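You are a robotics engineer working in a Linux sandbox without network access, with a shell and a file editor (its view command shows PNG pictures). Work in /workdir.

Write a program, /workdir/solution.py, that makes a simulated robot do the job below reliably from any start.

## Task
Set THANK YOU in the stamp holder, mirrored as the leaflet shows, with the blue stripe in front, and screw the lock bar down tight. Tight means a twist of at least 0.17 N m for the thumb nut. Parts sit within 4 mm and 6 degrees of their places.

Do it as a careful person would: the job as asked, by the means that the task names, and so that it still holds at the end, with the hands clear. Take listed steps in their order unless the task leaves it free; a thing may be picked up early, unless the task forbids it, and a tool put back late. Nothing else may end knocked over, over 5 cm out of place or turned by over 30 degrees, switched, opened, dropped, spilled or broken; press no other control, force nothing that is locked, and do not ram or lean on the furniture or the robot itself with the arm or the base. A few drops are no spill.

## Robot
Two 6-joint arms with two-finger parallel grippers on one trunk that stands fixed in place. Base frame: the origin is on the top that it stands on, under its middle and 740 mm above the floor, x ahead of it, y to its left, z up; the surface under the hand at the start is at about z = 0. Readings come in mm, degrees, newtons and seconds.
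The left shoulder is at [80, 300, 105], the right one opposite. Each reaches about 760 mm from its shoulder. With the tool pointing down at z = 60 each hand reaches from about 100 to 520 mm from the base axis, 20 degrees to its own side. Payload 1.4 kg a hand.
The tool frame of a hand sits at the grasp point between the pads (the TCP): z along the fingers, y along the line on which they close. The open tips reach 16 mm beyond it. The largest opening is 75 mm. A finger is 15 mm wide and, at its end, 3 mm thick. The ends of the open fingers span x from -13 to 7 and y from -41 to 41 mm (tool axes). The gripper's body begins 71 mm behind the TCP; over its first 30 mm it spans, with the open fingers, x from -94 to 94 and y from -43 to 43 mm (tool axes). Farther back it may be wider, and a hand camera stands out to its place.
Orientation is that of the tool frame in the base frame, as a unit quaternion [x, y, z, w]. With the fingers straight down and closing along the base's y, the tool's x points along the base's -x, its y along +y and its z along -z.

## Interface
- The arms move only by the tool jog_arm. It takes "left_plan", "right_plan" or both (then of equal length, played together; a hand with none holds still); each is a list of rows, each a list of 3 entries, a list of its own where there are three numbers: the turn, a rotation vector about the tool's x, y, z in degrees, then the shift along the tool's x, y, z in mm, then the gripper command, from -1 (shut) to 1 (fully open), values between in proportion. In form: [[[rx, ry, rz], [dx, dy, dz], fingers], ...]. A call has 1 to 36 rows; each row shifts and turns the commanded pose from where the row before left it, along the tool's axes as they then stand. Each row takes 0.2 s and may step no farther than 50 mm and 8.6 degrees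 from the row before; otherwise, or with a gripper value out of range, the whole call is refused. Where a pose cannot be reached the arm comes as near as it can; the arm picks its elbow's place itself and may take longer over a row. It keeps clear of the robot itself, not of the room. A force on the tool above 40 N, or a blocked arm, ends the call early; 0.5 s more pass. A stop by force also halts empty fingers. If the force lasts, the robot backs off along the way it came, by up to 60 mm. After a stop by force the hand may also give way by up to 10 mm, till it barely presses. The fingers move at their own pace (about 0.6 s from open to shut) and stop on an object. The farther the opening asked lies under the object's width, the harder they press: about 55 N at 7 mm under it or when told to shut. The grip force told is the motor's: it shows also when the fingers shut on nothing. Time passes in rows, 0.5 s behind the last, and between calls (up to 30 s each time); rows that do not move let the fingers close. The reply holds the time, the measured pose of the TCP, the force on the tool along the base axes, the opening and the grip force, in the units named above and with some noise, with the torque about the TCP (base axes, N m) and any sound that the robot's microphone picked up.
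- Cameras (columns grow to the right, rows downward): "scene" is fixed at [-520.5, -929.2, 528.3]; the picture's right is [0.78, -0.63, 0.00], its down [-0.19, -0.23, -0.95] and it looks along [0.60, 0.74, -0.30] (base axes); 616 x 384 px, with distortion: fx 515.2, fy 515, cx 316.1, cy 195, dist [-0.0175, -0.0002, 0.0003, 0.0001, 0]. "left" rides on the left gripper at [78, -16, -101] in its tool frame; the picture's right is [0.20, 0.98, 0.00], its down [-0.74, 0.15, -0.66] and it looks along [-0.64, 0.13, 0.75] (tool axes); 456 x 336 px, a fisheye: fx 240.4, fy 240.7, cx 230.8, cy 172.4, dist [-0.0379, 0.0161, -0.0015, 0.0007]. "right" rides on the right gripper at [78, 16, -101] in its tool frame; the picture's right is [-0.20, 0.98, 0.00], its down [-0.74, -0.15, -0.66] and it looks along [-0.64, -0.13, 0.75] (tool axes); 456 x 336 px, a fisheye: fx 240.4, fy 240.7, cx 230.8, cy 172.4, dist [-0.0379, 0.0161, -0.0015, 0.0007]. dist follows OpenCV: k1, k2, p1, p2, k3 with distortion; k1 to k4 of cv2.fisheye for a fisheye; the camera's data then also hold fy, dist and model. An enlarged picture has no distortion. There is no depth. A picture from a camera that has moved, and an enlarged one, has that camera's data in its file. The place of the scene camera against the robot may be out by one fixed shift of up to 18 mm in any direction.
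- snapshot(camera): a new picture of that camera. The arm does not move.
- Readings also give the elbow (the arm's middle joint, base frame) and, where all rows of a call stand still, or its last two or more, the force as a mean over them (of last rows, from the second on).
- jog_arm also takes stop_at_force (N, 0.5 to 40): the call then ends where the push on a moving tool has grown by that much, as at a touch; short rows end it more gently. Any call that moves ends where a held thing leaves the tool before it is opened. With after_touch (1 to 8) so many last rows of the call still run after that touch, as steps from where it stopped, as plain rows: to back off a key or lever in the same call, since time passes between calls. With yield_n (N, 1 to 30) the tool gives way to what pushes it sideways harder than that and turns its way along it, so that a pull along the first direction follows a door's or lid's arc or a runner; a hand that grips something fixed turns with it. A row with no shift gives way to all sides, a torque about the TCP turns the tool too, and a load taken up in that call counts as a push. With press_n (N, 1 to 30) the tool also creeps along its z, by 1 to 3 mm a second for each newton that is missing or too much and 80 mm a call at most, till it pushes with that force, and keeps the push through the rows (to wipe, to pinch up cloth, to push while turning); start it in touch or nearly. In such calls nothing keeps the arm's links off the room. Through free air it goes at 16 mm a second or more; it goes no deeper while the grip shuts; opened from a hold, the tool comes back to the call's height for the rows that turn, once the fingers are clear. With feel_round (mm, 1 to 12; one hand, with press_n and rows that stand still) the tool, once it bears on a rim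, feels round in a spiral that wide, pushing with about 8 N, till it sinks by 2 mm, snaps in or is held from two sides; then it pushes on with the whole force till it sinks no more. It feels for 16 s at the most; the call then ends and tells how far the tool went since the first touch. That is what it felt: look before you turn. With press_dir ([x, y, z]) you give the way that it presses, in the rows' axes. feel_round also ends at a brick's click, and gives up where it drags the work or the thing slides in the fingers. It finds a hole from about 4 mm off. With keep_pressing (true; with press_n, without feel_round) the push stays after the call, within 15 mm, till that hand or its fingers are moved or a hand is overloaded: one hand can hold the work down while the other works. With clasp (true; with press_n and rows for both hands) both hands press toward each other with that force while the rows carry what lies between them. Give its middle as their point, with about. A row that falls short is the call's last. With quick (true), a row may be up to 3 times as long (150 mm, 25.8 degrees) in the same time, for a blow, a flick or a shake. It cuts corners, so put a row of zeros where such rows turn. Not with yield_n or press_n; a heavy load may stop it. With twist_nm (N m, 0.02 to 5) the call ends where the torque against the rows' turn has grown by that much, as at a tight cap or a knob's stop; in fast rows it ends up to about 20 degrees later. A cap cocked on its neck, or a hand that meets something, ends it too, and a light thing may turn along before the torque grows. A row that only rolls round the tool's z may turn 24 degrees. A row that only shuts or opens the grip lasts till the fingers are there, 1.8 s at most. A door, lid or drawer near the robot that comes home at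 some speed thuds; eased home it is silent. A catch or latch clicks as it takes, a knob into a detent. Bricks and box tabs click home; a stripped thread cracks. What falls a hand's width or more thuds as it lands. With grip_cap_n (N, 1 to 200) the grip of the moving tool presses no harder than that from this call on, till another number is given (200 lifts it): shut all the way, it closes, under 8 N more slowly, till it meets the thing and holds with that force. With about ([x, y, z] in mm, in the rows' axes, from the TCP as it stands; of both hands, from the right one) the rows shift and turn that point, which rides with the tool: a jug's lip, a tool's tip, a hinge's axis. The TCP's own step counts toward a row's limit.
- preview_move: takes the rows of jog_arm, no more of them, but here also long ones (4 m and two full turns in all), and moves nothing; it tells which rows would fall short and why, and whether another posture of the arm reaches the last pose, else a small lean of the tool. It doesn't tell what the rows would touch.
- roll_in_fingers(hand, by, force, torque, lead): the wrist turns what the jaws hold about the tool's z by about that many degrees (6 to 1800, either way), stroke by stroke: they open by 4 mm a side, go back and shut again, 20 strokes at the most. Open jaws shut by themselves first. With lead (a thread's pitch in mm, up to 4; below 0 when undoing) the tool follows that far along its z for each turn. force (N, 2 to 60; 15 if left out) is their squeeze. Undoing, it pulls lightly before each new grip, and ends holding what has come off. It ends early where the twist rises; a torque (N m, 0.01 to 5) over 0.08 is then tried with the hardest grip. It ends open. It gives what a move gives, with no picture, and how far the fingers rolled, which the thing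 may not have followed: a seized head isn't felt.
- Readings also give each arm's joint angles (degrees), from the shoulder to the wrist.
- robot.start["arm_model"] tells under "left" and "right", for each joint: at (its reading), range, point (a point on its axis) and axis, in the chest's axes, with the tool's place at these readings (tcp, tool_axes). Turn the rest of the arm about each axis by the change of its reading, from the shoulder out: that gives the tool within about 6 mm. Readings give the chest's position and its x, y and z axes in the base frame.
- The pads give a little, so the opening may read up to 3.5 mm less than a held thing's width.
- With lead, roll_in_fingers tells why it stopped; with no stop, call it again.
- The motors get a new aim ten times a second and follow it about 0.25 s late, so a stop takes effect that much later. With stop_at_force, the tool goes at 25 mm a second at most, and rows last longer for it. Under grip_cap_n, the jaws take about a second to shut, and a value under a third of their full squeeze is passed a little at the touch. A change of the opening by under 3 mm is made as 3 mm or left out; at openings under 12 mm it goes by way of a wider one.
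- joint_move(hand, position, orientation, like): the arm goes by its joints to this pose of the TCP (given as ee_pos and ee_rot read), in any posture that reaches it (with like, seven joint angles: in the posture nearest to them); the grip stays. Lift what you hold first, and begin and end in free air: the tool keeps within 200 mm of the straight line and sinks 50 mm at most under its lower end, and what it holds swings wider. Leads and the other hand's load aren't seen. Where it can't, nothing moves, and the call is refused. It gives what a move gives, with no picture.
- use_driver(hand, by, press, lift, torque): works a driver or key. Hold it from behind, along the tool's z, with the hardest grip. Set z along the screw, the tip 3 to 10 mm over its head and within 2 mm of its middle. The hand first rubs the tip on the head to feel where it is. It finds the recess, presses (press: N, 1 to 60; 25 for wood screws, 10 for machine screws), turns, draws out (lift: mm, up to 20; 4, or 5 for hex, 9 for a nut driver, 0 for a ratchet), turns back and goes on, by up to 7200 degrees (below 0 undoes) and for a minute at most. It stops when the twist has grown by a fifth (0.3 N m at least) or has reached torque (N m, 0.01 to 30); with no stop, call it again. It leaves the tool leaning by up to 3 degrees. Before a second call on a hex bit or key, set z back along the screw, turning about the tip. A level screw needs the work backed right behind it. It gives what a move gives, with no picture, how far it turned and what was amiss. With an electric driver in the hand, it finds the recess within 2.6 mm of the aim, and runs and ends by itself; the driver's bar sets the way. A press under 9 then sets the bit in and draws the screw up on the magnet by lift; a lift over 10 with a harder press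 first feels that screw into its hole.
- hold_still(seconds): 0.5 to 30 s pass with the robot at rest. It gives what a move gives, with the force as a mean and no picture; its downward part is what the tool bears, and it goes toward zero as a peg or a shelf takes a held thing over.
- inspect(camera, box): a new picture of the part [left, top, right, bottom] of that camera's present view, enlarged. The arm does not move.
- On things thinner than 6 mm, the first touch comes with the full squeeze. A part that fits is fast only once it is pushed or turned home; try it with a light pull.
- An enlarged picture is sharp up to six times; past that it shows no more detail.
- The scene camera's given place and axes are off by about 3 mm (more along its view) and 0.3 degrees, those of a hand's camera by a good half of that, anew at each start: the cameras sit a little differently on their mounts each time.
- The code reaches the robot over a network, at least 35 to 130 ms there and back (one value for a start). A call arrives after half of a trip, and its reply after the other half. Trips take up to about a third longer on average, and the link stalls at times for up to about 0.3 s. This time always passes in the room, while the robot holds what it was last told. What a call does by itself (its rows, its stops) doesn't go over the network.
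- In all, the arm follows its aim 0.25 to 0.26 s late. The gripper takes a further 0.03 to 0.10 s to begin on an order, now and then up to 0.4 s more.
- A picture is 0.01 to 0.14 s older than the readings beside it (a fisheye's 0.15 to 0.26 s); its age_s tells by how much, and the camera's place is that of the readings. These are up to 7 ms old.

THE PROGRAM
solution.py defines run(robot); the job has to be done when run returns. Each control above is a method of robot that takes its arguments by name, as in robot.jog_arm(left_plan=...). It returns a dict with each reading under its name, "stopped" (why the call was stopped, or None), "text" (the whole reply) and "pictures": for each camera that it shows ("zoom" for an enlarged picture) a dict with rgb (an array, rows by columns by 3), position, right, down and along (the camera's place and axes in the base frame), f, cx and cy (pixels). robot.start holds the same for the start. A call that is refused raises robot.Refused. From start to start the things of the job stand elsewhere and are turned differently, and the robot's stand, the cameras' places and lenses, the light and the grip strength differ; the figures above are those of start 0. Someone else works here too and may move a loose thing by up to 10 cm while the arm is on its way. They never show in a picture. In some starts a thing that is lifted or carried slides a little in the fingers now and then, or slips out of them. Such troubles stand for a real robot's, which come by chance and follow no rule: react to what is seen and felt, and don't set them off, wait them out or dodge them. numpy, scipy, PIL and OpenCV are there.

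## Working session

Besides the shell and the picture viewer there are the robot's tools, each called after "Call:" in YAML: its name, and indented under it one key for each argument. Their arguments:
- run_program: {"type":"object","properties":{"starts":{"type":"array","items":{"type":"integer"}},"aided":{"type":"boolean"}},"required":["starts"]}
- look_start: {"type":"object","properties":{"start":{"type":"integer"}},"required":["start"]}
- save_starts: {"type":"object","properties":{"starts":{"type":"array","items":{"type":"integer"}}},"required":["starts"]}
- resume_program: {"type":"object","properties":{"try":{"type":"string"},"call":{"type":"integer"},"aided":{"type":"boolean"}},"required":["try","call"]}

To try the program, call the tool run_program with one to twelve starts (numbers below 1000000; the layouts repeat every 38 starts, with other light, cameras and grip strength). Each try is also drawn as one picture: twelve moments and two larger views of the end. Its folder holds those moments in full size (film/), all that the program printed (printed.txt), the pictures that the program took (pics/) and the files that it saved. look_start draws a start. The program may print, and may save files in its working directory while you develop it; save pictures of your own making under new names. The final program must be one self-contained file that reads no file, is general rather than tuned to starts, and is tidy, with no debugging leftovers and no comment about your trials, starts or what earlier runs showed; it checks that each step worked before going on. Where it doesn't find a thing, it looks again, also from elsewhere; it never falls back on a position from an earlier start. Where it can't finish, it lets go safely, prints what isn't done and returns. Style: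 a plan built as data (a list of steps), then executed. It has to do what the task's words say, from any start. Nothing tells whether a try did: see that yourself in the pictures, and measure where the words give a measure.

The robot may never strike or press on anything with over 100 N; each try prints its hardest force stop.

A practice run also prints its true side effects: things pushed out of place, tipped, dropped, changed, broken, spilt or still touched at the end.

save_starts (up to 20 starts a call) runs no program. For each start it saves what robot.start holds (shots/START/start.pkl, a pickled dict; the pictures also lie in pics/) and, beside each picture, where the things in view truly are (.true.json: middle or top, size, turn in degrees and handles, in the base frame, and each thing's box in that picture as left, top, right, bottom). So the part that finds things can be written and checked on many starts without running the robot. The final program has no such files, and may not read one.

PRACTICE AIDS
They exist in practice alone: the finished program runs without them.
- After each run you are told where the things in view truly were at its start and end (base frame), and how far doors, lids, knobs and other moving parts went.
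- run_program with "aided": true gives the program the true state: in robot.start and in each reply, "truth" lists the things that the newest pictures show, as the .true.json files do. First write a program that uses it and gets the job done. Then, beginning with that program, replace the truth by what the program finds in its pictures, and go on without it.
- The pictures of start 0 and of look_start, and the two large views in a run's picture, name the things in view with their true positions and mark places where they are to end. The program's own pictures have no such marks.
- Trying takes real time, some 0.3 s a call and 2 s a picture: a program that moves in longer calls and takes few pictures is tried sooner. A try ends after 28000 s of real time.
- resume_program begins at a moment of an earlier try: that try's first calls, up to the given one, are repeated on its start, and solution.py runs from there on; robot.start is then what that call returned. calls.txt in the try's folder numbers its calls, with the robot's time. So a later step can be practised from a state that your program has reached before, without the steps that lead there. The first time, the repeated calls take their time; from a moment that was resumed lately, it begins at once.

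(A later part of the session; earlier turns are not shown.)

View /tmp/a.png

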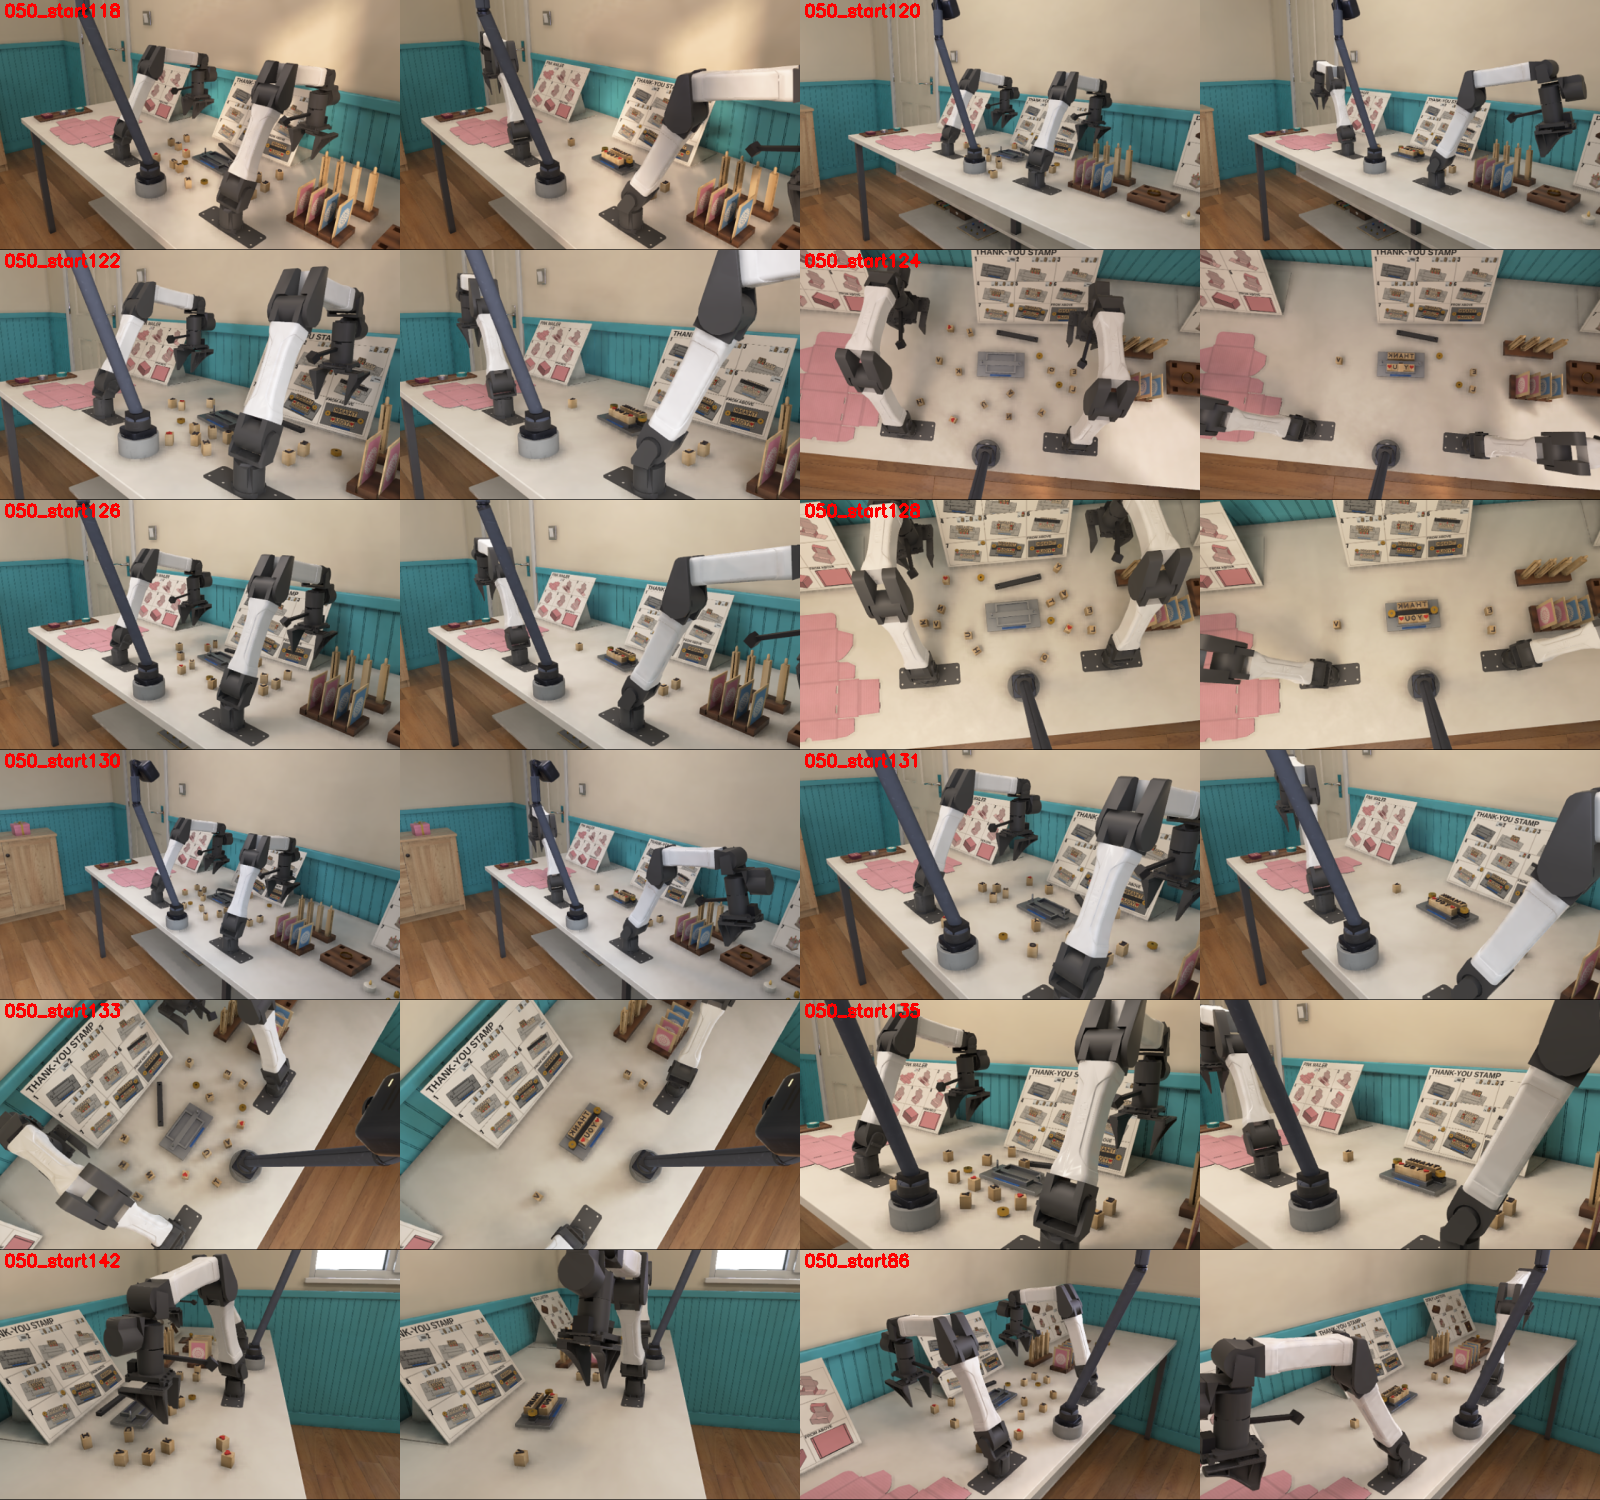

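```bash
cd /workdir; sed -n 215,262p runs/050_start128/out.txt | cut -c1-200; cat runs/050_start128/printed.txt | tail -5 | cut -c1-200; diff runs/050_start128/solution.py solution.py && cat solution.py | head -40
```

```text
 602 1043   at [-0.2  0.3  0.2 -1.3 -0.7 44.1]
 604 1051   at [-0.1 -0.2 -0.3  0.8 -1.4 38.7]
 605 1056   at [-0.1 -0.3 -0.4  0.6 -1.4 38.8]
 607 1066   at [ 0.  -0.3 -0.1  1.9 -0.5 38.6]
 607 1066   rubbed tcp z 61.4 TRUE bar[1 -0 45 y0 t0]
 608 1069   at [ 0.1 -0.5 -0.2  1.5  0.  38.8]
 609 1074   at [-0.2 -0.  -0.1  1.5 -1.  60.6]
 610 1074   load 0.45 0.74 s0.0 [ 1.1 -0.1  0.  -0.2 -0.1 -0. ] [ 0.  -0.6 -0.3  1.1 -0.2  0.4]
 611 1074   holder 0.45 0.49 s1.0 [ 1.  -0.2  0.2 -0.1  0.5  0.3] 
 612 1080   at [-0.2  0.4  0.  -1.3 -0.4 43.5]
 613 1084   at [-0.   0.3  0.1 -0.4 -0.1 43.2]
 614 1087   at [-0.1  0.5  0.  -1.3 -0.9 44.3]
 615 1091   at [-0.  -0.1 -0.   0.8 -0.7 38.8]
 616 1097   at [-0.2  0.1 -0.1  1.7 -0.9 38.6]
 616 1097   rubbed tcp z 61.5 TRUE bar[1 -0 45 y0 t0]
 617 1100   at [ 0.  -0.5 -0.1  1.3 -0.5 38.7]
 618 1100   load 0.44 0.70 s0.0 [ 1.2 -1.3 -0.3  0.4  0.6 -1.8] [ 0.  -0.6 -0.3  1.1 -0.2  0.3]
 620 1104 ===== get the lock bar down onto the rib
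 620 1104  stroke left (0, 0)
 626 1110   holder 0.41 0.52 s1.0 [ 0.9 -0.1  0.1 -0.5  0.1  0.4] 
 628 1120  bar down False TRUE bar[0 -0 24 y0 t0]
 628 1120  stroke left (0, 0)
 634 1127   holder 0.37 0.38 s1.0 [-0.4  0.4 -0.1 -1.  -0.2  0.4] 
 644 1172   rubbed tcp z 44.2 TRUE bar[0 -0 25 y0 t1]
 646 1175  worked 73.0 TRUE bar[0 -0 24 y0 t0]
 646 1175  stroke left (0, 0)
 651 1180   holder 0.43 0.52 s1.5 [ 1.1 -0.1  0.2 -0.9  0.1  0.6] 
 654 1190  bar down False TRUE bar[0 -0 24 y0 t0]
 654 1190  stroke left (0, 0)
 659 1196   holder 0.48 0.30 s1.1 [-0.1  0.2 -0.  -0.5  1.  -0.3] 
 667 1237   rubbed tcp z 41.9 TRUE bar[0 -0 25 y0 t1]
 669 1240  worked -73.0 TRUE bar[0 -0 24 y0 t0]
 669 1240  stroke left (0, 0)
 675 1247   holder 0.40 0.58 s1.2 [ 0.2  0.2  0.2 -0.6  0.5  0.5] 
   #676 jog_arm: stopped in row 25 (left hand): the force on the tool passed its limit at 40 N (the readings are from after the stop); the commanded pose is now the measured one
get the lock bar down onto the rib: stopped in row 25 (left hand): the force on the tool passed its limit at 40 N (the readings are from after the stop); the commanded pose is now the measured one
 676 1252 RECOVER
 681 1260  stroke left (0, 0)
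 686 1264   holder 0.42 0.58 s1.7 [ 1.3 -0.1  0.1 -0.4  0.5  1.1] 
 689 1274  bar down False TRUE bar[0 -0 24 y0 t0]
 689 1274  stroke left (0, 0)
 694 1280   holder 0.40 0.38 s0.9 [-0.3  0.2 -0.1 -0.9 -0.3  0.5] 
 704 1324   rubbed tcp z 42.9 TRUE bar[0 -0 26 y0 t1]
 706 1327  worked 73.0 TRUE bar[0 -0 24 y0 t0]
 706 1327  stroke left (0, 0)
 711 1333   holder 0.42 0.55 s1.3 [ 1.2 -0.1  0.3 -0.2  0.4  0.5] 
 714 1343  bar down True TRUE bar[0 0 24 y0 t0]
 714 1343 ===== put the right nut on
THANK YOU is set and the lock bar is tight.
import sys; sys.path.insert(0,'/workdir/dev')
import prog, tracer, x_knock
run=tracer.traced(prog,x_knock.script)
```

```bash
cd /workdir; cat dev/parts/85_job.py
```

```text
# ----------------------------------------------------------------- the job

def folded(swing, glance=0):
    """Joint angles of a raised, drawn-in arm; at glance 1 or -1 its camera looks straight down, inward or outward."""
    return np.array([swing, -5, 90 + 7 * abs(glance), 84, 90 - 35 * glance, 90 * glance], float)


SURVEY = [(-35, -1), (0, -1), (35, -1), (65, -1), (35, 1), (0, 1), (-35, 1), (-65, 1)]
LEVERS = np.array([9, 9, 6, 4, 3, 2.5])     # about how far a degree of each joint moves the hand
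BACK, FRONT = 1, -1
RUBBING, TIGHT = .14, .38       # torques in N m as read; the wrist's own friction makes up to 0.1 of them


class Job:
    """The skills that the plan's steps are made of."""

    def __init__(self, robot):
        self.robot, self.calibration = robot, Calibration()
        self.arms = [Arm(robot, name, self.calibration) for name in SIDES]
        self.table = Table(self.calibration)
        self.eyes, self.planner = Eyes(self.table), Planner(self.table, self.arms)
        self.arm = None
        self.left_at = None     # where a thing last left the fingers without standing in a known place
        self.text = {}          # the blocks that belong in the holder so far, by row and place
        self.surveys, self.leeway = 0, 30
        self.holder_lost, self.holder_sought = False, None      # the latter: with how many things fitted

    @property
    def holder(self):
        return self.calibration.holder

    @property
    def load(self):
        return self.arm and self.arm.load

    # Getting about

    def moving_points(self, arm):
        points = hand_points(arm.width)
        return np.vstack([points, apply(self.load.held, body_points(self.load.shape))]) if self.load else points

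    def rise(self, arm):
        """Go up till the hand and its load are above the parts of the stamp."""
        missing = CLEAR - apply(arm.tool, self.moving_points(arm))[:, 2].min()
        if missing > 0:
            arm.follow([arm.above(arm.tool, z) for z in np.linspace(0, missing, 5)[1:]], .25)

    def travel(self, arm, goal, then=None):
        """Go to these joint angles by the way that keeps best clear of everything.

        If the tool is to go on to the pose then, there has to be room for it there.
        """
        self.use(arm)
        self.rise(arm)
        points = self.moving_points(arm)

        def stops(route, count):
            return [q for a, b in zip([arm.q] + route, route) for q in np.linspace(a, b, count(a, b) + 1)[1:]]

        def risk(route):
            bodies = [arm.body_at(q, points) for q in stops(route, lambda a, b: int(abs((b - a) * LEVERS).max() / 25) + 1)]
            return sum(self.table.chart.crowding(p) + max(CLEAR + 10 - p[:, 2].min(), 0) for p in bodies) + .3 * len(route)

        routes = [[goal]]
        for least in ((110,), (130,), (170,), (215,), (100, 220), (170, 220)):
            with contextlib.suppress(Trouble):
                start, end = arm.raised(arm.tool, *least), arm.raised(arm.tool_at(goal), *least)
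                routes += [[start, end, goal], [start, folded(min(start[0], 45)), folded(min(end[0], 45)), end, goal]]
        work = [] if then is None else [arm.joints_near(then)]
        arm.find_aim()
        for route in sorted(routes, key=risk):
            path = stops(route, lambda a, b: 30 // len(route))
            passed = arm.passable(path + work)
            if passed == len(path + work):
                return arm.follow(route, .6)
            if passed >= len(path):
                break
        self.planner.avoid(arm, arm.tool_at(goal) if then is None else then, 15)
        raise Blocked("the robot itself is in the way")

    def use(self, arm):
        """Only one arm works at a time; the other waits folded."""
        if self.arm not in (arm, None):
            self.travel(self.arm, PARKED)
        self.arm = arm

    # Finding the things

    def unfold(self):
        for arm in self.arms:
            arm.follow([arm.raised(arm.tool, z) for z in np.linspace(arm.tool[2, 3], TALLEST + 40, 5)[1:]], .3)
            arm.opening = 0
            arm.follow([folded(arm.q[0]), PARKED])

    def survey(self):
        """Look over the whole table from above, from other places each time."""
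        self.use(None)
        offset = (0, 17, -12, 8)[self.surveys % 4]
        self.surveys += 1
        views, seen = [], []
        for arm in self.arms:
            arm.opening = 0
            for swing, glance in SURVEY:
                arm.follow([folded(swing + offset, glance)])
                views.append(self.eyes.scan(arm, seen))
            arm.follow([PARKED])
        if not self.eyes.has_holder:
            raise Trouble("no holder to be seen")
        self.table.loose = []
        for camera, shape, sight in seen:
            self.table.note(shape, standing(camera(), shape, sight), sight.score)
        self.table.chart = Chart(views, [(thing.shape, thing.place) for thing in self.table.loose] + [(HOLDER, self.holder)])

    def viewpoints(self, point, lowest=95):
        """Bring a camera over a point from one side after another, with the nearer arm first; gives the arm each time."""
        for arm in sorted(self.arms, key=lambda arm: norm(point - arm_foot(arm.side)[:2])):
            x, y = point - arm_foot(arm.side)[:2]
            for roll, low in ((0, lowest + 25), (-70, lowest), (70, lowest)) if np.hypot(x, y) < 560 else ():
                with contextlib.suppress(Blocked):
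                    places = (arm.joints_near(tool_down(*point, z, np.degrees(np.arctan2(y, x)) + roll)) for z in range(low, 230, 30))
                    goal = next((q for q in places if self.table.chart.crowding(arm.body_at(q, hand_points(FULL_OPENING))) < 2), None)
                    if goal is not None:
                        arm.opening = FULL_OPENING
                        self.travel(arm, goal)
                        yield arm

    def cameras(self, point):
        """The working arm as it stands, then the viewpoints."""
        return itertools.chain([self.arm] if self.arm and norm(self.arm.tool[:2, 3] - point) < 100 else [], self.viewpoints(point))

    def calibrate(self):
        """Each arm looks at the holder from three sides, which tells how it differs from its readings."""
        for arm in self.viewpoints(self.holder[:2, 3]):
            self.eyes.see_holder(arm, reach=10)

    def check_holder(self, arm, covers=(), reach=5):
        """Look at the holder; if it does not show from here, it first has to be seen from elsewhere."""
        if not self.eyes.see_holder(arm, covers, reach) and self.holder_sought != len(self.table.fitted):
            self.holder_lost = True
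            raise Trouble("the holder is not to be seen")

    def seek_holder(self):
        if not any(self.eyes.see_holder(arm, reach=10) for arm in self.viewpoints(self.holder[:2, 3])):
            self.survey()
        self.holder_lost, self.holder_sought = False, len(self.table.fitted)

    def search(self, shape, point):
        """Look round a point from one side after another; tells whether that has shown one more thing of this shape."""
        known = len(self.table.candidates(shape))
        for arm in self.cameras(point):
            self.eyes.look_round(arm, point, shape is BAR)
            if len(self.table.candidates(shape)) > known:
                return True
        return False

    def find_stray(self, solid, point):
        """Look at a point from all sides; gives the pose of a solid that lies on or against a known thing there, or None."""
        views = []
        for arm in self.viewpoints(point, 125):
            self.eyes.see_holder(arm)
            self.eyes.see_blocks(arm, self.row_of(FRONT) + self.row_of(BACK))
            views += filter(None, [arm.zoom(square(point, 100))])
        if len(views) < 2:
            return None
        stuffs = [stuff_in(view, solid, self.eyes.known_in(view)) for view in views]
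        place, fit = Space(point, views, stuffs, self.table.all_boxes()).best_pose(solid)
        return place if fit > .12 else None

    def retrieve(self, shape, point):
        """If a thing has fallen on or against another near this point, bring it to the bare table."""
        solid = SOLIDS[shape]
        place = self.find_stray(solid, point)
        if place is None:
            return
        self.left_at = place[:2, 3]
        arm, tool, width = self.planner.pinch(solid, place)
        self.planner.avoid(arm, tool, 2)
        arm.opening = width + 12
        self.travel(arm, arm.joints_near(shift(z=25) @ tool @ shift(z=-25)), tool)
        self.eyes.see_holder(arm)
        arm.ease(tool @ shift(z=-24), tool @ shift(z=-23), tool, step=4)
        if abs(arm.miss(tool)[3:]).max() > 7:
            raise Trouble("the fingers did not get round it")
        arm.grip(0, grip_cap_n=200)
        lying, foot = solid.as_it_lies(place)
        held = inv(arm.tool) @ foot
        arm.slide(shift(z=CLEAR - foot[2, 3]) @ arm.tool, speed=.2)
        if arm.width < 7:
            raise Trouble("the grip missed it")
        arm.load = Load(arm, lying, held)
        self.set_down(spot := self.planner.spot_for(arm.load))
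        self.table.forget(spot)
        self.left_at = None
        self.search(shape, spot[:2, 3])

    def locate(self, shape):
        """The likeliest loose thing of this shape; one that has gone astray is sought ever more widely."""
        point, self.left_at = self.left_at, None
        if point is not None:
            self.table.traces.append(point)
            if not self.search(shape, point):
                self.retrieve(shape, point)
        if not self.table.candidates(shape):
            self.survey()
        if not self.table.candidates(shape):
            self.retrieve(shape, self.holder[:2, 3])
        if not self.table.candidates(shape):
            raise Trouble("it is nowhere to be seen")
        return self.table.candidates(shape)[0]

    # Taking and setting down

    def approach(self, thing, move):
        """Go above a thing and look; tells whether it lies as the move expects."""
        arm, shape = move.grasp.arm, thing.shape
        self.use(arm)
        arm.opening = move.grasp.width + 16
        tool = move.source @ move.grasp.reach
        self.travel(arm, arm.above(tool, CLEAR - 5), tool)
        self.table.loose.remove(thing)
        seen = self.eyes.look_over(arm, thing.place[:2, 3], 55)
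        found = [other for other in seen if other.shape is shape]
        if (shape in (BAR, BAR_ON_SIDE) + ROUND or thing.weight > 2) and not found and all(apart(other.place, thing.place) > 14 for other in seen) \
                and (place := self.eyes.measure(arm, shape, move.source, 8)) is not None:
            found = [self.table.note(shape, place, 2)]
        for other in found:
            place = min(copies(shape, other.place), key=lambda place: abs(yaw_of(inv(move.source) @ place)))
            if apart(place, move.source) < 15 and abs(yaw_of(inv(move.source) @ place)) < 16:
                move.source = flat(*place[:2, 3], yaw_of(move.source if shape in ROUND else place))
                return True
        if not found:
            self.planner.avoid(arm, tool, 4)
            self.left_at = thing.place[:2, 3]
        return False

    def take(self, shape, move):
        arm, grasp = move.grasp.arm, move.grasp
        gap = clearance(apply(move.source @ grasp.reach, hand_points(grasp.width + 8)), self.table.obstacles(move.source))
        arm.opening = grasp.width + 8 + 2 * np.clip((gap - 2) / 2, 0, 3)
        arm.slide(APPROACH @ move.source @ grasp.reach, speed=.4)
        place = self.eyes.measure(arm, shape, move.source)
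        if place is None:
            raise Trouble("it is not there any more")
        place = flat(*place[:2, 3], yaw_of(move.source if shape in ROUND else place))
        tool = place @ grasp.reach
        if arm.can_jiggle(tool):
            arm.ease(shift(z=-4) @ APPROACH @ tool, shift(z=-5) @ APPROACH @ tool, tool, step=4)
            if abs(arm.tool[2, 3] - tool[2, 3]) < 6:
                arm.settle(place, inv(grasp.reach), np.array([3, 3, 3, 1.5, 1.5, 1.5]), 2)
        else:
            with contextlib.suppress(Interrupted):
                arm.slide(tool, speed=.1)
        if abs(arm.miss(place, inv(grasp.reach))[3:]).max() > 4.5:
            raise Trouble("the fingers did not get round it")
        arm.grip(0, grip_cap_n=200)
        if abs(arm.width + .8 - grasp.width) > (6 if shape in FALLEN_BLOCKS else 3.2):
            raise Trouble("the grip missed it")
        held = inv(arm.tool) @ tool @ inv(grasp.pose)
        held[1, 3] -= apply(held, (0, 0, shape.grip_height))[1]
        self.table.forget(place)
        arm.load = Load(arm, shape, held)

    def pick_up(self, thing, move):
        """Lift a thing as the move says; tells whether that was possible."""
        try:
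            if not self.approach(thing, move):
                return False
            self.take(thing.shape, move)
        except Trouble as trouble:
            self.planner.avoid(move.grasp.arm, move.source @ move.grasp.reach, 8)
            if isinstance(trouble, Blocked):
                return False
            raise
        self.rise(self.arm)
        self.load.look()
        return True

    def let_go(self, gap):
        """Open the fingers by this much on each side, and lift the hand."""
        arm = self.arm
        arm.grip(arm.width + 1 + 2 * gap)
        arm.load = None
        if abs(arm.tool[2, 1]) > .6:    # one finger is under the thing
            arm.slide(arm.tool @ shift(z=-15), speed=.2)
        self.rise(arm)

    def set_down(self, place):
        load, arm = self.load, self.arm
        self.travel(arm, arm.joints_near(shift(z=CLEAR) @ place @ inv(load.held)), place @ inv(load.held))
        known = load.look()
        self.eyes.look_over(arm, place[:2, 3], 70)
        if clearance(apply(shift(z=4) @ place @ inv(load.held), self.moving_points(arm)), self.table.obstacles()) < 0:
            raise Trouble("its place on the table is taken")
        arm.follow([arm.joints_near(shift(z=z) @ place @ inv(load.held)) for z in (45, 30, 15)], .3)
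        arm.ease(shift(z=-2) @ place @ inv(load.held), step=4)
        if self.height() > place[2, 3] + 12:
            raise Trouble("it did not reach the table")
        if known and tilt_of(place) < 5:
            self.table.note(load.shape, flat(*load.place[:2, 3], yaw_of(load.place)), 10)
        else:
            self.left_at = place[:2, 3]
        self.table.traces.append(place[:2, 3])
        self.let_go(5)

    def fetch(self, shape, goals, lift, away=0):
        """Get a thing into a hand so that it can go to one of the goals in the holder; gives that goal."""
        for _ in range(30):
            thing = self.locate(shape)
            try:
                move = self.planner.righting(thing) if thing.shape is not shape else self.planner.fitting(
                    thing, [self.holder @ goal for goal in goals], self.holder @ lift @ inv(self.holder), away)
< truncated lines 312-333 >
...ne:
            raise Trouble("it is out of reach")
        return best[1:]

    def make_room(self):
        """Take the stamp's parts out of the circle that the holder sweeps; tells whether that is clear now."""
        for _ in range(10):
            near = [thing for thing in self.table.loose if SWEPT_RADIUS > norm(
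                apply(thing.place, body_points(thing.shape))[:, :2] - self.holder[:2, 3], 1).min()]
            if not near or any(thing.shape.name in SPARE_LETTERS for thing in near):
                return not near
            move = self.planner.aside(near[0], self.holder[:2, 3], SWEPT_RADIUS)
            if self.pick_up(near[0], move):
                self.set_down(move.target)
        return False

    def face_front(self):
        """Turn the holder by its rib till the blue stripe is in front."""
        def round_rib(yaw, lift=0.0):
            return self.holder @ tool_down(0, 0, FLOOR + 7 + lift, yaw) @ PAD

        for _ in range(5):
            missing = wrap(FRONT_YAW - yaw_of(self.holder))
            if abs(missing) < self.leeway:
                return
            if not self.make_room():
                raise Trouble("there is no room to turn it")
            arm, start, end = self.best_stroke(round_rib, [(abs(missing) - abs(wrap(missing - turn)), start, start + turn)
                                                           for start in (0, 180) for turn in range(-220, 221, 10)])
            arm.opening = 2 * POCKET_INNER + 20
            self.travel(arm, arm.joints_near(round_rib(start, CLEAR - FLOOR)))
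            self.check_holder(arm)
            arm.ease(round_rib(start, 16), round_rib(start, 15), round_rib(start), step=4)
            if abs(arm.miss(round_rib(start))[3:]).max() > 4:
                raise Trouble("the fingers did not get round its rib")
            arm.grip(0, grip_cap_n=200)
            if not -4 < arm.width - 2 * POCKET_INNER < 1.5:
                raise Trouble("the grip missed its rib")
            held, self.leeway = inv(arm.tool) @ self.holder, 12
            try:
                arm.follow([arm.joints_for(round_rib(yaw)) for yaw in np.linspace(start, end, 40)[1:]], .4)
            finally:
                self.calibration.reset_holder(arm.tool @ held)
            self.let_go(7)
            self.check_holder(arm, reach=10)
        raise Trouble("it does not turn")

    # Fitting the parts

    def carrying(self, goal):
        """The pose of the tool that has the load at this place in the holder."""
        return self.holder @ goal @ inv(self.load.held)

    def height(self):
        return self.load.place[2, 3]

    def aim(self):
        """Look at the load and at the holder under it."""
        load = self.load
        known = load.look()
        slid = to_vector(inv(load.taken) @ load.held)
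        slid[3:] += np.cross(np.radians(slid[:3]), (0, 0, load.shape.grip_height))
        if not known or norm(slid[:3]) > 14 or norm(slid[3:]) > 6:
            raise Trouble("it has shifted in the fingers")
        self.check_holder(load.arm, [box(load.shape.low, load.shape.high, load.place)])

    def row_of(self, row):
        return [thing for thing in self.table.fitted if thing.place[1, 3] * row > 0]

    def confirm(self, blocks):
        """Look from one place after another till these blocks were seen to sit in their pockets."""
        for arm in self.cameras(self.holder[:2, 3]):
            self.eyes.see_holder(arm)
            seen = self.eyes.see_blocks(arm, blocks)
            blocks = [block for block in blocks if block not in seen]
            if not blocks:
                return
        self.table.fitted = [thing for thing in self.table.fitted if thing not in blocks]
        self.left_at = (self.holder @ blocks[0].place)[:2, 3]
        raise Trouble(" and ".join(block.shape.name for block in blocks) + " not seen to sit in the pocket")

    def insert(self, shape, row, x):
        """Stand a block in a pocket: down beside its neighbour onto the rib, out to the wall, then down and home."""
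        middle = row * POCKET_MIDDLE
        neighbour = min(self.row_of(row), key=lambda other: abs(other.place[0, 3] - x), default=None)
        away = np.sign(x - neighbour.place[0, 3]) if neighbour else -1
        high = away * max(away * x, away * neighbour.place[0, 3] + 24) if neighbour else min(x, LAST_LANE)
        low = np.clip(high, -LAST_LANE, LAST_LANE)
        beside = [other.place[0, 3] for other in self.row_of(row) if abs(other.place[0, 3] - x) < 30]
        if len(beside) == 2:
            away, (x, high, low) = 0, [np.mean(beside)] * 3
        self.fetch(shape, [shift(x, middle, FLOOR)], shift(high - x, -2.5 * row, 43), away)
        arm = self.arm

        def at(along, outward, z):
            return self.carrying(shift(along, middle + row * outward, z))

        self.travel(arm, arm.joints_near(at(high, -2.5, CLEAR)))
        for _ in range(3):
            self.aim()
            arm.ease(at(high, -2.5, 51), step=4, fading=3)
            self.aim()
            arm.ease(at(high, -2.5, 48), at(high, -2.5, 27), fading=2)
            if self.height() < 33:
                arm.ease(at(low, -2.5, 26), at(low, -2.5, 25), at(low, -2.5, 16), at(low, 3, 16), at(low, 3, 9), at(x + 1.5, 1.5, 9))
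            for along, outward in ((0, 5), (1.5, 7), (-1.5, 7)):
                if FLOOR + 2 < self.height() < WALL_TOP - 2:
                    arm.ease(at(low + along, outward, self.height()), at(low + along, outward - 1, 9), at(x + 1.5, 1.5, 9))
            if self.height() < FLOOR + 3:
                self.table.fitted.append(Thing(shape, shift((inv(self.holder) @ self.load.place)[0, 3], middle, FLOOR)))
                return self.let_go(6.5)
            arm.ease(at(low, -1, 30), at(high, -1, 55), step=4, fading=2)
        raise Trouble("it does not go in")

    def set_block(self, name, row, x):
        self.text[row, x] = name
        if not self.table.fitted_at(BLOCKS[name], x):
            self.insert(BLOCKS[name], row, x)
        self.confirm([self.table.fitted_at(BLOCKS[name], x)])

    def check_rows(self):
        """A block that has been knocked out of its pocket is set anew."""
        for (row, x), name in self.text.items():
            if not self.table.fitted_at(BLOCKS[name], x):
                self.set_block(name, row, x)
        for row in (FRONT, BACK):
            self.confirm(self.row_of(row))

    def rub(self, tool_at, has_sunk):
        """Move the tool round in ever wider rings till what it presses on has sunk."""
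        for radius in (1.5, 3, 4.5):
            if not has_sunk():
                self.arm.ease(*[tool_at(*rot_z(angle)[:2, 0] * radius) for angle in range(0, 361, 45)], step=1.6, fading=2)

    def thread_on(self, goal, tolerance, sight):
        """Bring the hole or holes of the load over the studs, and feel them onto them; sight takes the aim."""
        arm, load = self.arm, self.load

        def over(height, x=0.0, y=0.0):
            return shift(x, y, STUD_TOP + height - goal[2, 3]) @ goal

        def has_sunk():
            return self.height() < STUD_TOP - 3.3

        self.travel(arm, arm.joints_near(self.carrying(over(CLEAR - STUD_TOP))))
        for _ in range(4):
            sight()
            arm.ease(self.carrying(over(8)), self.carrying(over(7)), self.carrying(over(3)), step=4)
            arm.settle(self.holder @ over(3), load.held, tolerance, 2)
            arm.ease(self.carrying(over(-6)), step=1.5, fading=3)
            self.rub(lambda x, y: self.carrying(over(-6, x, y)), has_sunk)
            arm.ease(self.carrying(over(-10)), step=2, fading=4)
            if has_sunk():
                load.look()
                foot = apply(inv(self.holder @ goal) @ load.place, corners(load.shape.low, load.shape.high)[::2])
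                if foot[:, 2].max() + goal[2, 3] < STUD_TOP - 1 and norm(foot.mean(0)[:2]) < 4.5:
                    return
            arm.ease(shift(z=STUD_TOP + 6 - self.height()) @ arm.tool, self.carrying(over(20)), step=3, fading=1)
        raise Trouble("it does not go on")

    def set_bar(self):
        if not self.table.fitted_at(BAR, 0):
            self.check_rows()
            goal = self.fetch(BAR, [shift(z=STUD_TOP - 6)], shift(z=26))
            self.thread_on(goal, np.array([2, 1, .35, 1, 1, 1.5]), self.aim)
            self.table.fitted.append(Thing(BAR, shift(z=RIB_TOP)))
            self.let_go(2)

    def come_over_rib(self, x, opening):
        """Bring the fingers over this point of the rib, closing across it; gives the arm, and its pose for a height of the tips."""
        def tool_at(yaw, tips=RIB_TOP + 6):
            return self.holder @ tool_down(x, 0, tips + TIP, yaw)

        arm, yaw, _ = self.best_stroke(tool_at, [(1, yaw, yaw) for yaw in (0, 180)])
        arm.opening = opening
        self.travel(arm, arm.joints_near(tool_at(yaw, CLEAR)))
        self.check_holder(arm)
        return arm, functools.partial(tool_at, yaw)

    def bar_is_down(self):
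        """Feel with the shut fingers whether the bar lies on the rib."""
        top = RIB_TOP + BAR.high[2]
        arm, tips_at = self.come_over_rib(0, 0)
        arm.ease(tips_at(52), tips_at(51), tips_at(top - 8), step=4, fading=4)
        height = arm.tool[2, 3] - TIP
        arm.ease(tips_at(54), step=6, fading=1)
        return height < top + 2.3

    def work_down(self, x):
        """Take the bar by one end and rub it down its stud."""
        arm, tips_at = self.come_over_rib(x, 2 * BAR.high[1] + 14)
        arm.ease(tips_at(47), tips_at(46), tips_at(WALL_TOP + 2), step=4)
        if abs(arm.miss(tips_at(WALL_TOP + 2))[3:]).max() > 4:
            raise Trouble("the fingers did not get round it")
        arm.grip(0, grip_cap_n=200)
        start = arm.tool[2, 3]
        self.rub(lambda dx, dy: shift(dx, dy) @ tips_at(RIB_TOP + 1), lambda: arm.tool[2, 3] < start - 3)
        self.let_go(5)

    def seat_bar(self):
        """The bar may hang on a stud's step or a wall's edge; then work its ends down in turn."""
        for x in (STUD_X + 3, -STUD_X - 3):
            if self.bar_is_down():
                return
            self.work_down(x)
        if not self.bar_is_down():
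            raise Trouble("it does not go down")

    def set_nut(self, x):
        place = shift(x, 0, THREAD_TOP)

        def sight():
            self.arm.follow([self.arm.joints_near(self.carrying(shift(z=CLEAR - THREAD_TOP) @ goal) @ shift(x=-9))])
            self.aim()
            self.eyes.see_part(self.arm, STUD, shift(x, 0, STUD_TOP), [box(NUT.low, NUT.high, self.load.place)])

        if not self.table.fitted_at(NUT, x):
            goal = self.fetch(NUT, [place @ flat(0, 0, yaw) for yaw in (0, -25, 25)], shift(z=26))
            self.thread_on(goal, np.array([2, 2, 8, .7, .7, 1.2]), sight)
            self.table.fitted.append(Thing(NUT, place))
            self.let_go(5)
        if not any(self.eyes.see_part(arm, NUT, place) for arm in self.cameras(apply(self.holder, (x, 0, 0))[:2])):
            self.table.fitted.pop()
            self.left_at = (self.holder @ place)[:2, 3]
            raise Trouble("it does not sit on its stud")

    # Screwing down

    def round_stud(self, nut, yaw, lift=0.0):
        """The pose of the tool that has the pads round a nut; yaw counts from the holder's rib."""
        return self.holder @ nut.place @ tool_down(0, 0, NUT.grip_height + lift, yaw) @ PAD

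    def twist(self, arm, nut, start, end):
        """Turn a nut clockwise from one yaw of the hand to another; gives the torque that the hand then bears."""
        yaws = np.linspace(start, end, int((start - end) / 8) + 2)
        arm.drag([arm.joints_for(self.round_stud(nut, yaw)) for yaw in yaws[1:]])
        nut.place[2, 3] = max(nut.place[2, 3] - (start - end) / 360 * PITCH, NUT_SEAT)
        return arm.reply[arm.name + "_ft_torque"][2]

    def regrip(self, arm, nut, yaw, look):
        """Open the fingers, lift them clear, turn the hand back to yaw and take hold of the nut again."""
        if arm is not self.arm or apart(arm.tool, self.round_stud(nut, yaw)) > 12 or arm.opening > 0:
            arm.opening = 2 * NUT.radius + 8
            self.travel(arm, arm.joints_near(self.round_stud(nut, yaw, 30)))
            self.eyes.see_holder(arm)
            look = True
        else:
            arm.grip(2 * NUT.radius + 8)
            now = yaw + wrap(yaw_of(arm.tool @ inv(self.round_stud(nut, yaw))) + 135) - 135
            arm.follow([arm.joints_near(self.round_stud(nut, now, 15))], .4)
            arm.follow([arm.joints_near(self.round_stud(nut, turn, 15)) for turn in np.linspace(now, yaw, 8)], 1)
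        if look and not self.eyes.see_part(arm, NUT, nut.place):
            self.check_holder(arm)
        arm.ease(self.round_stud(nut, yaw, 11), self.round_stud(nut, yaw, 10), self.round_stud(nut, yaw), step=4, fading=5)
        if abs(arm.miss(self.round_stud(nut, yaw))[3:]).max() > 4:
            raise Trouble("the fingers did not get round the nut")
        arm.grip(0, grip_cap_n=200)
        if not -4 < arm.width - 2 * NUT.radius < 1.5:
            raise Trouble("the grip missed the nut")

    def tighten(self, x):
        """Screw a nut down stroke by stroke, till two grips in a row have met the torque."""
        nut = self.table.fitted_at(NUT, x)

        def aslant(yaw):
            return max(abs(wrap(yaw, 180)) - 25, 0)

        arm, start, end = self.best_stroke(functools.partial(self.round_stud, nut), [
            (span - 1.5 * (aslant(start) + aslant(start - span)), start, start - span)
            for start in range(0, 360, 10) for span in range(60, 240, 10)])
        was_tight = False
        for stroke in range(int(12 * 360 / (start - end))):
            self.regrip(arm, nut, start, stroke % 2 == 0)
            yaw, torque = start, RUBBING if was_tight else 0
            while yaw > end and torque < TIGHT:
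                step = 7 if torque >= RUBBING else 24 if nut.place[2, 3] < NUT_SEAT + 2 else 80
                torque = self.twist(arm, nut, yaw, max(yaw - step, end))
                yaw -= step
            if torque >= TIGHT and was_tight and start - yaw < 90:
                return self.let_go(4)
            was_tight = torque >= TIGHT
        raise Trouble("it does not get tight")

    # Ending well

    def recover(self):
        """Get the working hand free and clear, setting down what it holds."""
        arm = self.arm
        if arm is None:
            return
        arm.read(self.robot.hold_still(seconds=.5))
        if self.load and not self.load.is_there():
            self.left_at, arm.load = self.load.place[:2, 3], None
        if self.load:
            self.planner.avoid(arm, arm.tool, 1.5)
            self.set_down(self.planner.spot_for(self.load))
        elif arm.opening == 0:
            self.let_go(4)
        self.rise(arm)
        if self.holder_lost:
            self.seek_holder()

    def finish(self):
        self.holder_lost = False
        self.recover()
        self.use(None)
```

```bash
cd /workdir; grep -H "bar down" runs/04[2-9]_*/out.txt runs/050_*/out.txt | awk '{print $1,$6,$10}' | sed 's/runs.//; s/.out.txt://' | awk '{k=$2" "$3; c[k]++; if($2=="False") l[k]=l[k]" "$1} END{for(k in c) print k,c[k],l[k]}'; cat dev/parts/60_arm.py
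```

```text
and bar 1 
TRUE y0 9 
bar rib; 1 
False 40 4  049_start86 049_start86 049_start86 049_start86
TRUE y2 20 
TRUE y-180 1 
False 24 3  050_start128 050_start128 050_start128
the onto 48 
TRUE y180 1 
onto in 1 
False 36 7  044_start50 048_start104 049_start106 049_start77 049_start78 049_start88 050_start142
False 28 3  042_start69 049_start87 049_start88
onto does 8 
heart; heart; 1 
heart; put 1 
lock the 9 
True 24 46 
# --------------------------------------------------------------------- arm

DRAG = np.array([.65, .9, .85, .85, .65, .9])          # a moving joint trails its aim by this much
BREAKAWAY = np.array([1.1, 1.9, -1.3, 1.2, -1.3, 1.1])  # a short push of this size just frees it
ALL_JOINTS, WRIST_JOINTS = np.ones(6), np.array([0, 0, 0, 1, 1, 1])
SAG = np.array([0, .2, .2, 0, 0, 0])                   # a joint at rest lies this much past its aim
WIND_UP = np.array([.13, .07, .03, .08, .18, .15])     # the motor's turn against its link, per degree of lead
BACKLASH, TAUT = 0.13, 0.45                            # of the first joint, and the lead that takes it up
ROW_SHIFT, ROW_TURN, CALL_ROWS = 48.0, 8.3, 36
FULL_OPENING = 75.0


class Interrupted(Trouble):
    """The robot ended a move early."""


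class Blocked(Trouble):
    """The arm cannot get there."""


def row_share(a, b):
    """The step between two poses, as a share of the longest row."""
    step = to_vector(inv(a) @ b)
    return max(norm(step[:3]) / ROW_TURN, norm(step[3:]) / ROW_SHIFT)


class Arm:
    """One arm: where it truly is, moves that allow for its friction, and its camera."""

    def __init__(self, robot, name, calibration):
        self.robot, self.name, self.side, self.calibration = robot, name, SIDES[name], calibration
        self.lens = robot.start["pictures"][name]
        self.q = np.delete(robot.start["arm_model"][name]["at"], 2)
        self.mount = inv(forward(self.side, self.q)) @ camera_pose(self.lens)
        self.aim, self.phase = None, 1
        self.opening, self.load = FULL_OPENING, None
        self.read(robot.start)

    # Where it is

    def read(self, reply):
        q = np.delete(reply[self.name + "_joint angles"], 2)
        position, slope = jacobian(lambda v: forward(self.side, v)[:3, 3], q)
        self.note(q + slope.T @ np.linalg.solve(slope @ slope.T + np.eye(3), reply[self.name + "_ee_pos"] - position))
        self.width = reply[self.name + "_gripper_width"]
        self.reply = reply

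    def note(self, motors):
        """The links' angles follow from the motors' and from how hard these push."""
        self.lead = np.zeros(6) if self.aim is None else inverse(self.side, self.aim) + SAG - motors
        q = motors - WIND_UP * np.clip(self.lead, -4, 4)
        q[0] -= BACKLASH * np.tanh(self.lead[0] / .08)
        self.calibration.moved(self.side, np.where(abs(q - self.q) > .05, q - self.q, 0))
        self.q = q

    def tool_at(self, q):
        return true_tool(self.side, q, self.calibration.error(self.side))

    @property
    def tool(self):
        return self.tool_at(self.q)

    def body_at(self, q, points):
        """Where these points of the hand are at these readings, and those of the wrist."""
        tool = self.tool_at(q)
        wrist = pose(rot_z(-self.side * q[0]) @ rot_y(q[1] + q[2] + q[3]), apply(tool, -TOOL))
        return np.vstack([apply(tool, points), apply(wrist, WRIST_POINTS)])

    def joints_for(self, tool):
        """The readings at which the tool truly has this pose, or None."""
        error = self.calibration.error(self.side)
        q = inverse(self.side, inv(stand_of(self.side, error)) @ tool)
        return None if q is None else q - joint_error(q, error)

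    def room(self, tool):
        return joint_room(self.joints_for(tool))

    def joints_near(self, tool):
        """Readings for this place of the tool, with the fingers tipped outward as far as the wrist needs."""
        radial = tool[:2, 3] - arm_foot(self.side)[:2]
        swing = rot_z(np.degrees(np.arctan2(radial[1], radial[0])))
        for lean in range(0, 60, 2):
            q = self.joints_for(pose(swing @ rot_y(-lean) @ swing.T @ tool[:3, :3], tool[:3, 3]))
            if q is not None and joint_room(np.r_[q[:5], 0]) > 1.5:
                return np.clip(q, JOINT_LOW + 1, JOINT_HIGH - 1)
        raise Blocked("out of reach")

    def above(self, tool, height):
        """Readings for the tool this much higher; well off the table, it veers aside where the robot is in its way."""
        options = [self.joints_near(shift(z=height) @ tool)]
        for angle in range(0, 360, 45) if gap_to_robot(self.side, options[0]) < 20 else ():
            with contextlib.suppress(Blocked):
                options.append(self.joints_near(shift(*rot_z(angle)[:2, 0] * 1.2 * max(height - 25, 0), height) @ tool))
        return max(options, key=lambda q: gap_to_robot(self.side, q))

    def raised(self, tool, height, ahead=-np.inf):
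        """Readings for the tool at least this high and this far ahead."""
        return self.joints_near(shift(max(ahead - tool[0, 3], 0), 0, max(height - tool[2, 3], 0)) @ tool)

    # Commands

    def find_aim(self):
        """Make the commanded pose known by commanding the present one."""
        self.aim = forward(self.side, np.clip(self.q - SAG, JOINT_LOW + .5, JOINT_HIGH - .5))
        self.read(self.robot.joint_move(hand=self.name, position=self.aim[:3, 3].tolist(),
                                        orientation=Rotation.from_matrix(self.aim[:3, :3]).as_quat().tolist()))

    def plan(self, rows):
        grip = float(np.clip(2 * self.opening / FULL_OPENING - 1, -1, 1))
        return {self.name + "_plan": [[list(map(float, row[:3])), list(map(float, row[3:])), grip] for row in rows]}

    def jog(self, rows, **options):
        self.read(self.robot.jog_arm(**self.plan(rows), **options))
        mishap = re.search(r"out of reach|\w+ leant on something", self.reply["text"])
        if self.reply["stopped"] or mishap:
            self.aim = None
            raise Interrupted(self.reply["stopped"] or mishap[0])

    def passable(self, path):
        """Ask the robot through how many of these joint angles the arm could go before it meets the rest of it."""
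        poses = [forward(self.side, np.clip(q, JOINT_LOW + .2, JOINT_HIGH - .2)) for q in path]
        rows = [to_vector(inv(a) @ b) for a, b in zip([self.aim] + poses, poses)]
        meeting = re.search(r"row (\d+): the arm would meet", self.robot.preview_move(**self.plan(rows))["text"])
        return int(meeting[1]) - 1 if meeting else len(path)

    def send(self, aims, **options):
        """Command these joint angles, one row each."""
        if self.aim is None:
            self.find_aim()
        rows = []
        for q in aims:
            start, end = self.aim, forward(self.side, np.clip(q, JOINT_LOW + .2, JOINT_HIGH - .2))
            count = int(row_share(start, end)) + 1
            for k in range(count):
                rows.append(np.round(to_vector(inv(self.aim) @ blend(start, end, (k + 1) / count)), 1))
                self.aim = self.aim @ from_vector(rows[-1])
        for k in range(0, len(rows), CALL_ROWS):
            self.jog(rows[k:k + CALL_ROWS], **options)

    def follow(self, path, speed=0.8):
        """Pass through these joint angles, leading each joint by its drag."""
        points = [self.q]
        for q in path:
            start = points[-1]
            length = sum(row_share(forward(self.side, start + (q - start) * k / 4),
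                                   forward(self.side, start + (q - start) * (k + 1) / 4)) for k in range(4))
            points += list(np.linspace(start, q, int(length / speed) + 2)[1:])
        aims, way = self.leading(points)
        self.send(aims + [aims[-1]] * 2 + [self.resting(points[-1], way[0])])
        self.tauten()

    def drag(self, path):
        """Pass through these joint angles, one row each, and keep on pulling."""
        aims, _ = self.leading([self.q] + path)
        self.send(aims + [aims[-1]] * 3)

    @staticmethod
    def leading(points):
        aims, way = [], np.zeros(6)
        for before, q in zip(points, points[1:]):
            way = np.where(abs(q - before) > .03, np.sign(q - before), way)
            aims.append(q - SAG + way * DRAG)
        return aims, way

    def resting(self, q, way=0):
        """The aim that leaves the joints at rest there, with the first one's backlash taken up."""
        return q - SAG + np.eye(6)[0] * np.copysign(TAUT, way or self.lead[0])

    def tauten(self):
        if abs(self.lead[0]) < .12:
            self.send([self.resting(self.q)])

    def line_to(self, start, end):
        """Joint angles along a straight line of the tool, or None where it leaves the arm's reach."""
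        count = int(2 * row_share(start, end)) + 1
        path = [self.joints_for(blend(start, end, (k + 1) / count)) for k in range(count)]
        return None if min(map(joint_room, path)) < 0 else path

    def slide(self, *poses, speed=0.8):
        lines = [self.line_to(a, b) for a, b in zip((self.tool,) + poses, poses)]
        if None in lines:
            raise Trouble("out of reach")
        self.follow(sum(lines, []), speed)

    def jiggle(self, path, joints=ALL_JOINTS, first=1.25, fading=7):
        """Pass through these joint angles with short pushes to and fro, which undo the friction and die away."""
        sizes = [1.05] * (len(path) - 1) + list(np.linspace(first, .7, fading))
        aims = []
        for k, size in enumerate(sizes):
            q = path[min(k, len(path) - 1)] - SAG
            self.phase = -self.phase
            aims += [q + self.phase * size * joints * BREAKAWAY, q]
        self.send(aims + [self.resting(path[-1], 1)])
        self.tauten()

    def can_jiggle(self, tool):
        """Whether the rest of the robot leaves room for that at this pose of the tool."""
        return self.passable([self.joints_near(tool) + size * BREAKAWAY for size in (1.4, -1.4)]) == 2

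    def ease(self, *poses, step=2.5, **options):
        """Move the tool slowly and exactly along straight lines; it gives way to what it meets."""
        path = []
        for start, end in zip((self.tool,) + poses, poses):
            count = int(norm(end[:3, 3] - start[:3, 3]) / step) + 1
            path += [self.joints_for(blend(start, end, (k + 1) / count)) for k in range(count)]
        if min(map(joint_room, path)) < 0:
            raise Trouble("out of reach")
        self.jiggle(path, **options)

    def miss(self, target, held=np.eye(4), q=None):
        """Turn and shift from a target to what rides on the tool, in the target's axes."""
        return to_vector(inv(target) @ self.tool_at(self.q if q is None else q) @ held)

    def settle(self, target, held, tolerance, rounds=6):
        """Bring what rides on the tool to a target; by the wrist alone where that will do, as it is finer."""
        for _ in range(rounds):
            miss, slope = jacobian(lambda q: self.miss(target, held, q) / tolerance, self.q)
            if abs(miss).max() < 1:
                return True
            change = -np.linalg.pinv(slope * WRIST_JOINTS) @ miss
            if abs(miss + slope @ change).max() < .8 and joint_room(self.q + change) > 1:
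                self.jiggle([self.q + change], WRIST_JOINTS)
            else:
                self.ease(target @ inv(held), step=6)
        return abs(self.miss(target, held) / tolerance).max() < 1

    def grip(self, opening, **options):
        self.opening = opening
        self.jog([np.zeros(6)] * 2, **options)

    # Its camera

    def view_of(self, picture):
        motors = inverse(self.side, camera_pose(picture) @ inv(self.mount))
        if motors is not None:
            self.note(motors)
        side, q, mount = self.side, self.q, self.mount

        def camera(state=None):
            error = (self.calibration.mean if state is None else state)[Calibration.part(side)]
            return true_tool(side, q, error) @ mount @ from_vector(error[MOUNT])

        return View(picture, camera, inv(self.camera_on_tool), self.width)

    @property
    def camera_on_tool(self):
        return self.mount @ from_vector(self.calibration.error(self.side)[MOUNT])

    def snapshot(self):
        return self.view_of(self.robot.snapshot(camera=self.name)["pictures"][self.name])

    def zoom_box(self, points, tool=None):
        """The part of the camera's picture that shows these points, or None."""
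        local = apply(inv((self.tool if tool is None else tool) @ self.camera_on_tool), points)
        pixels = project(self.lens, local)
        size = np.array(self.lens["rgb"].shape[1::-1])
        low, high = np.clip(pixels.min(0), 0, size), np.clip(pixels.max(0), 0, size)
        if (high - low).min() < 10 or local[:, 2].max() < 0:
            return None
        return [int(v) for v in np.r_[low, high]]

    def zoom(self, points):
        box = self.zoom_box(points)
        if box is None:
            return None
        return self.view_of(self.robot.inspect(camera=self.name, box=box)["pictures"]["zoom"])
```

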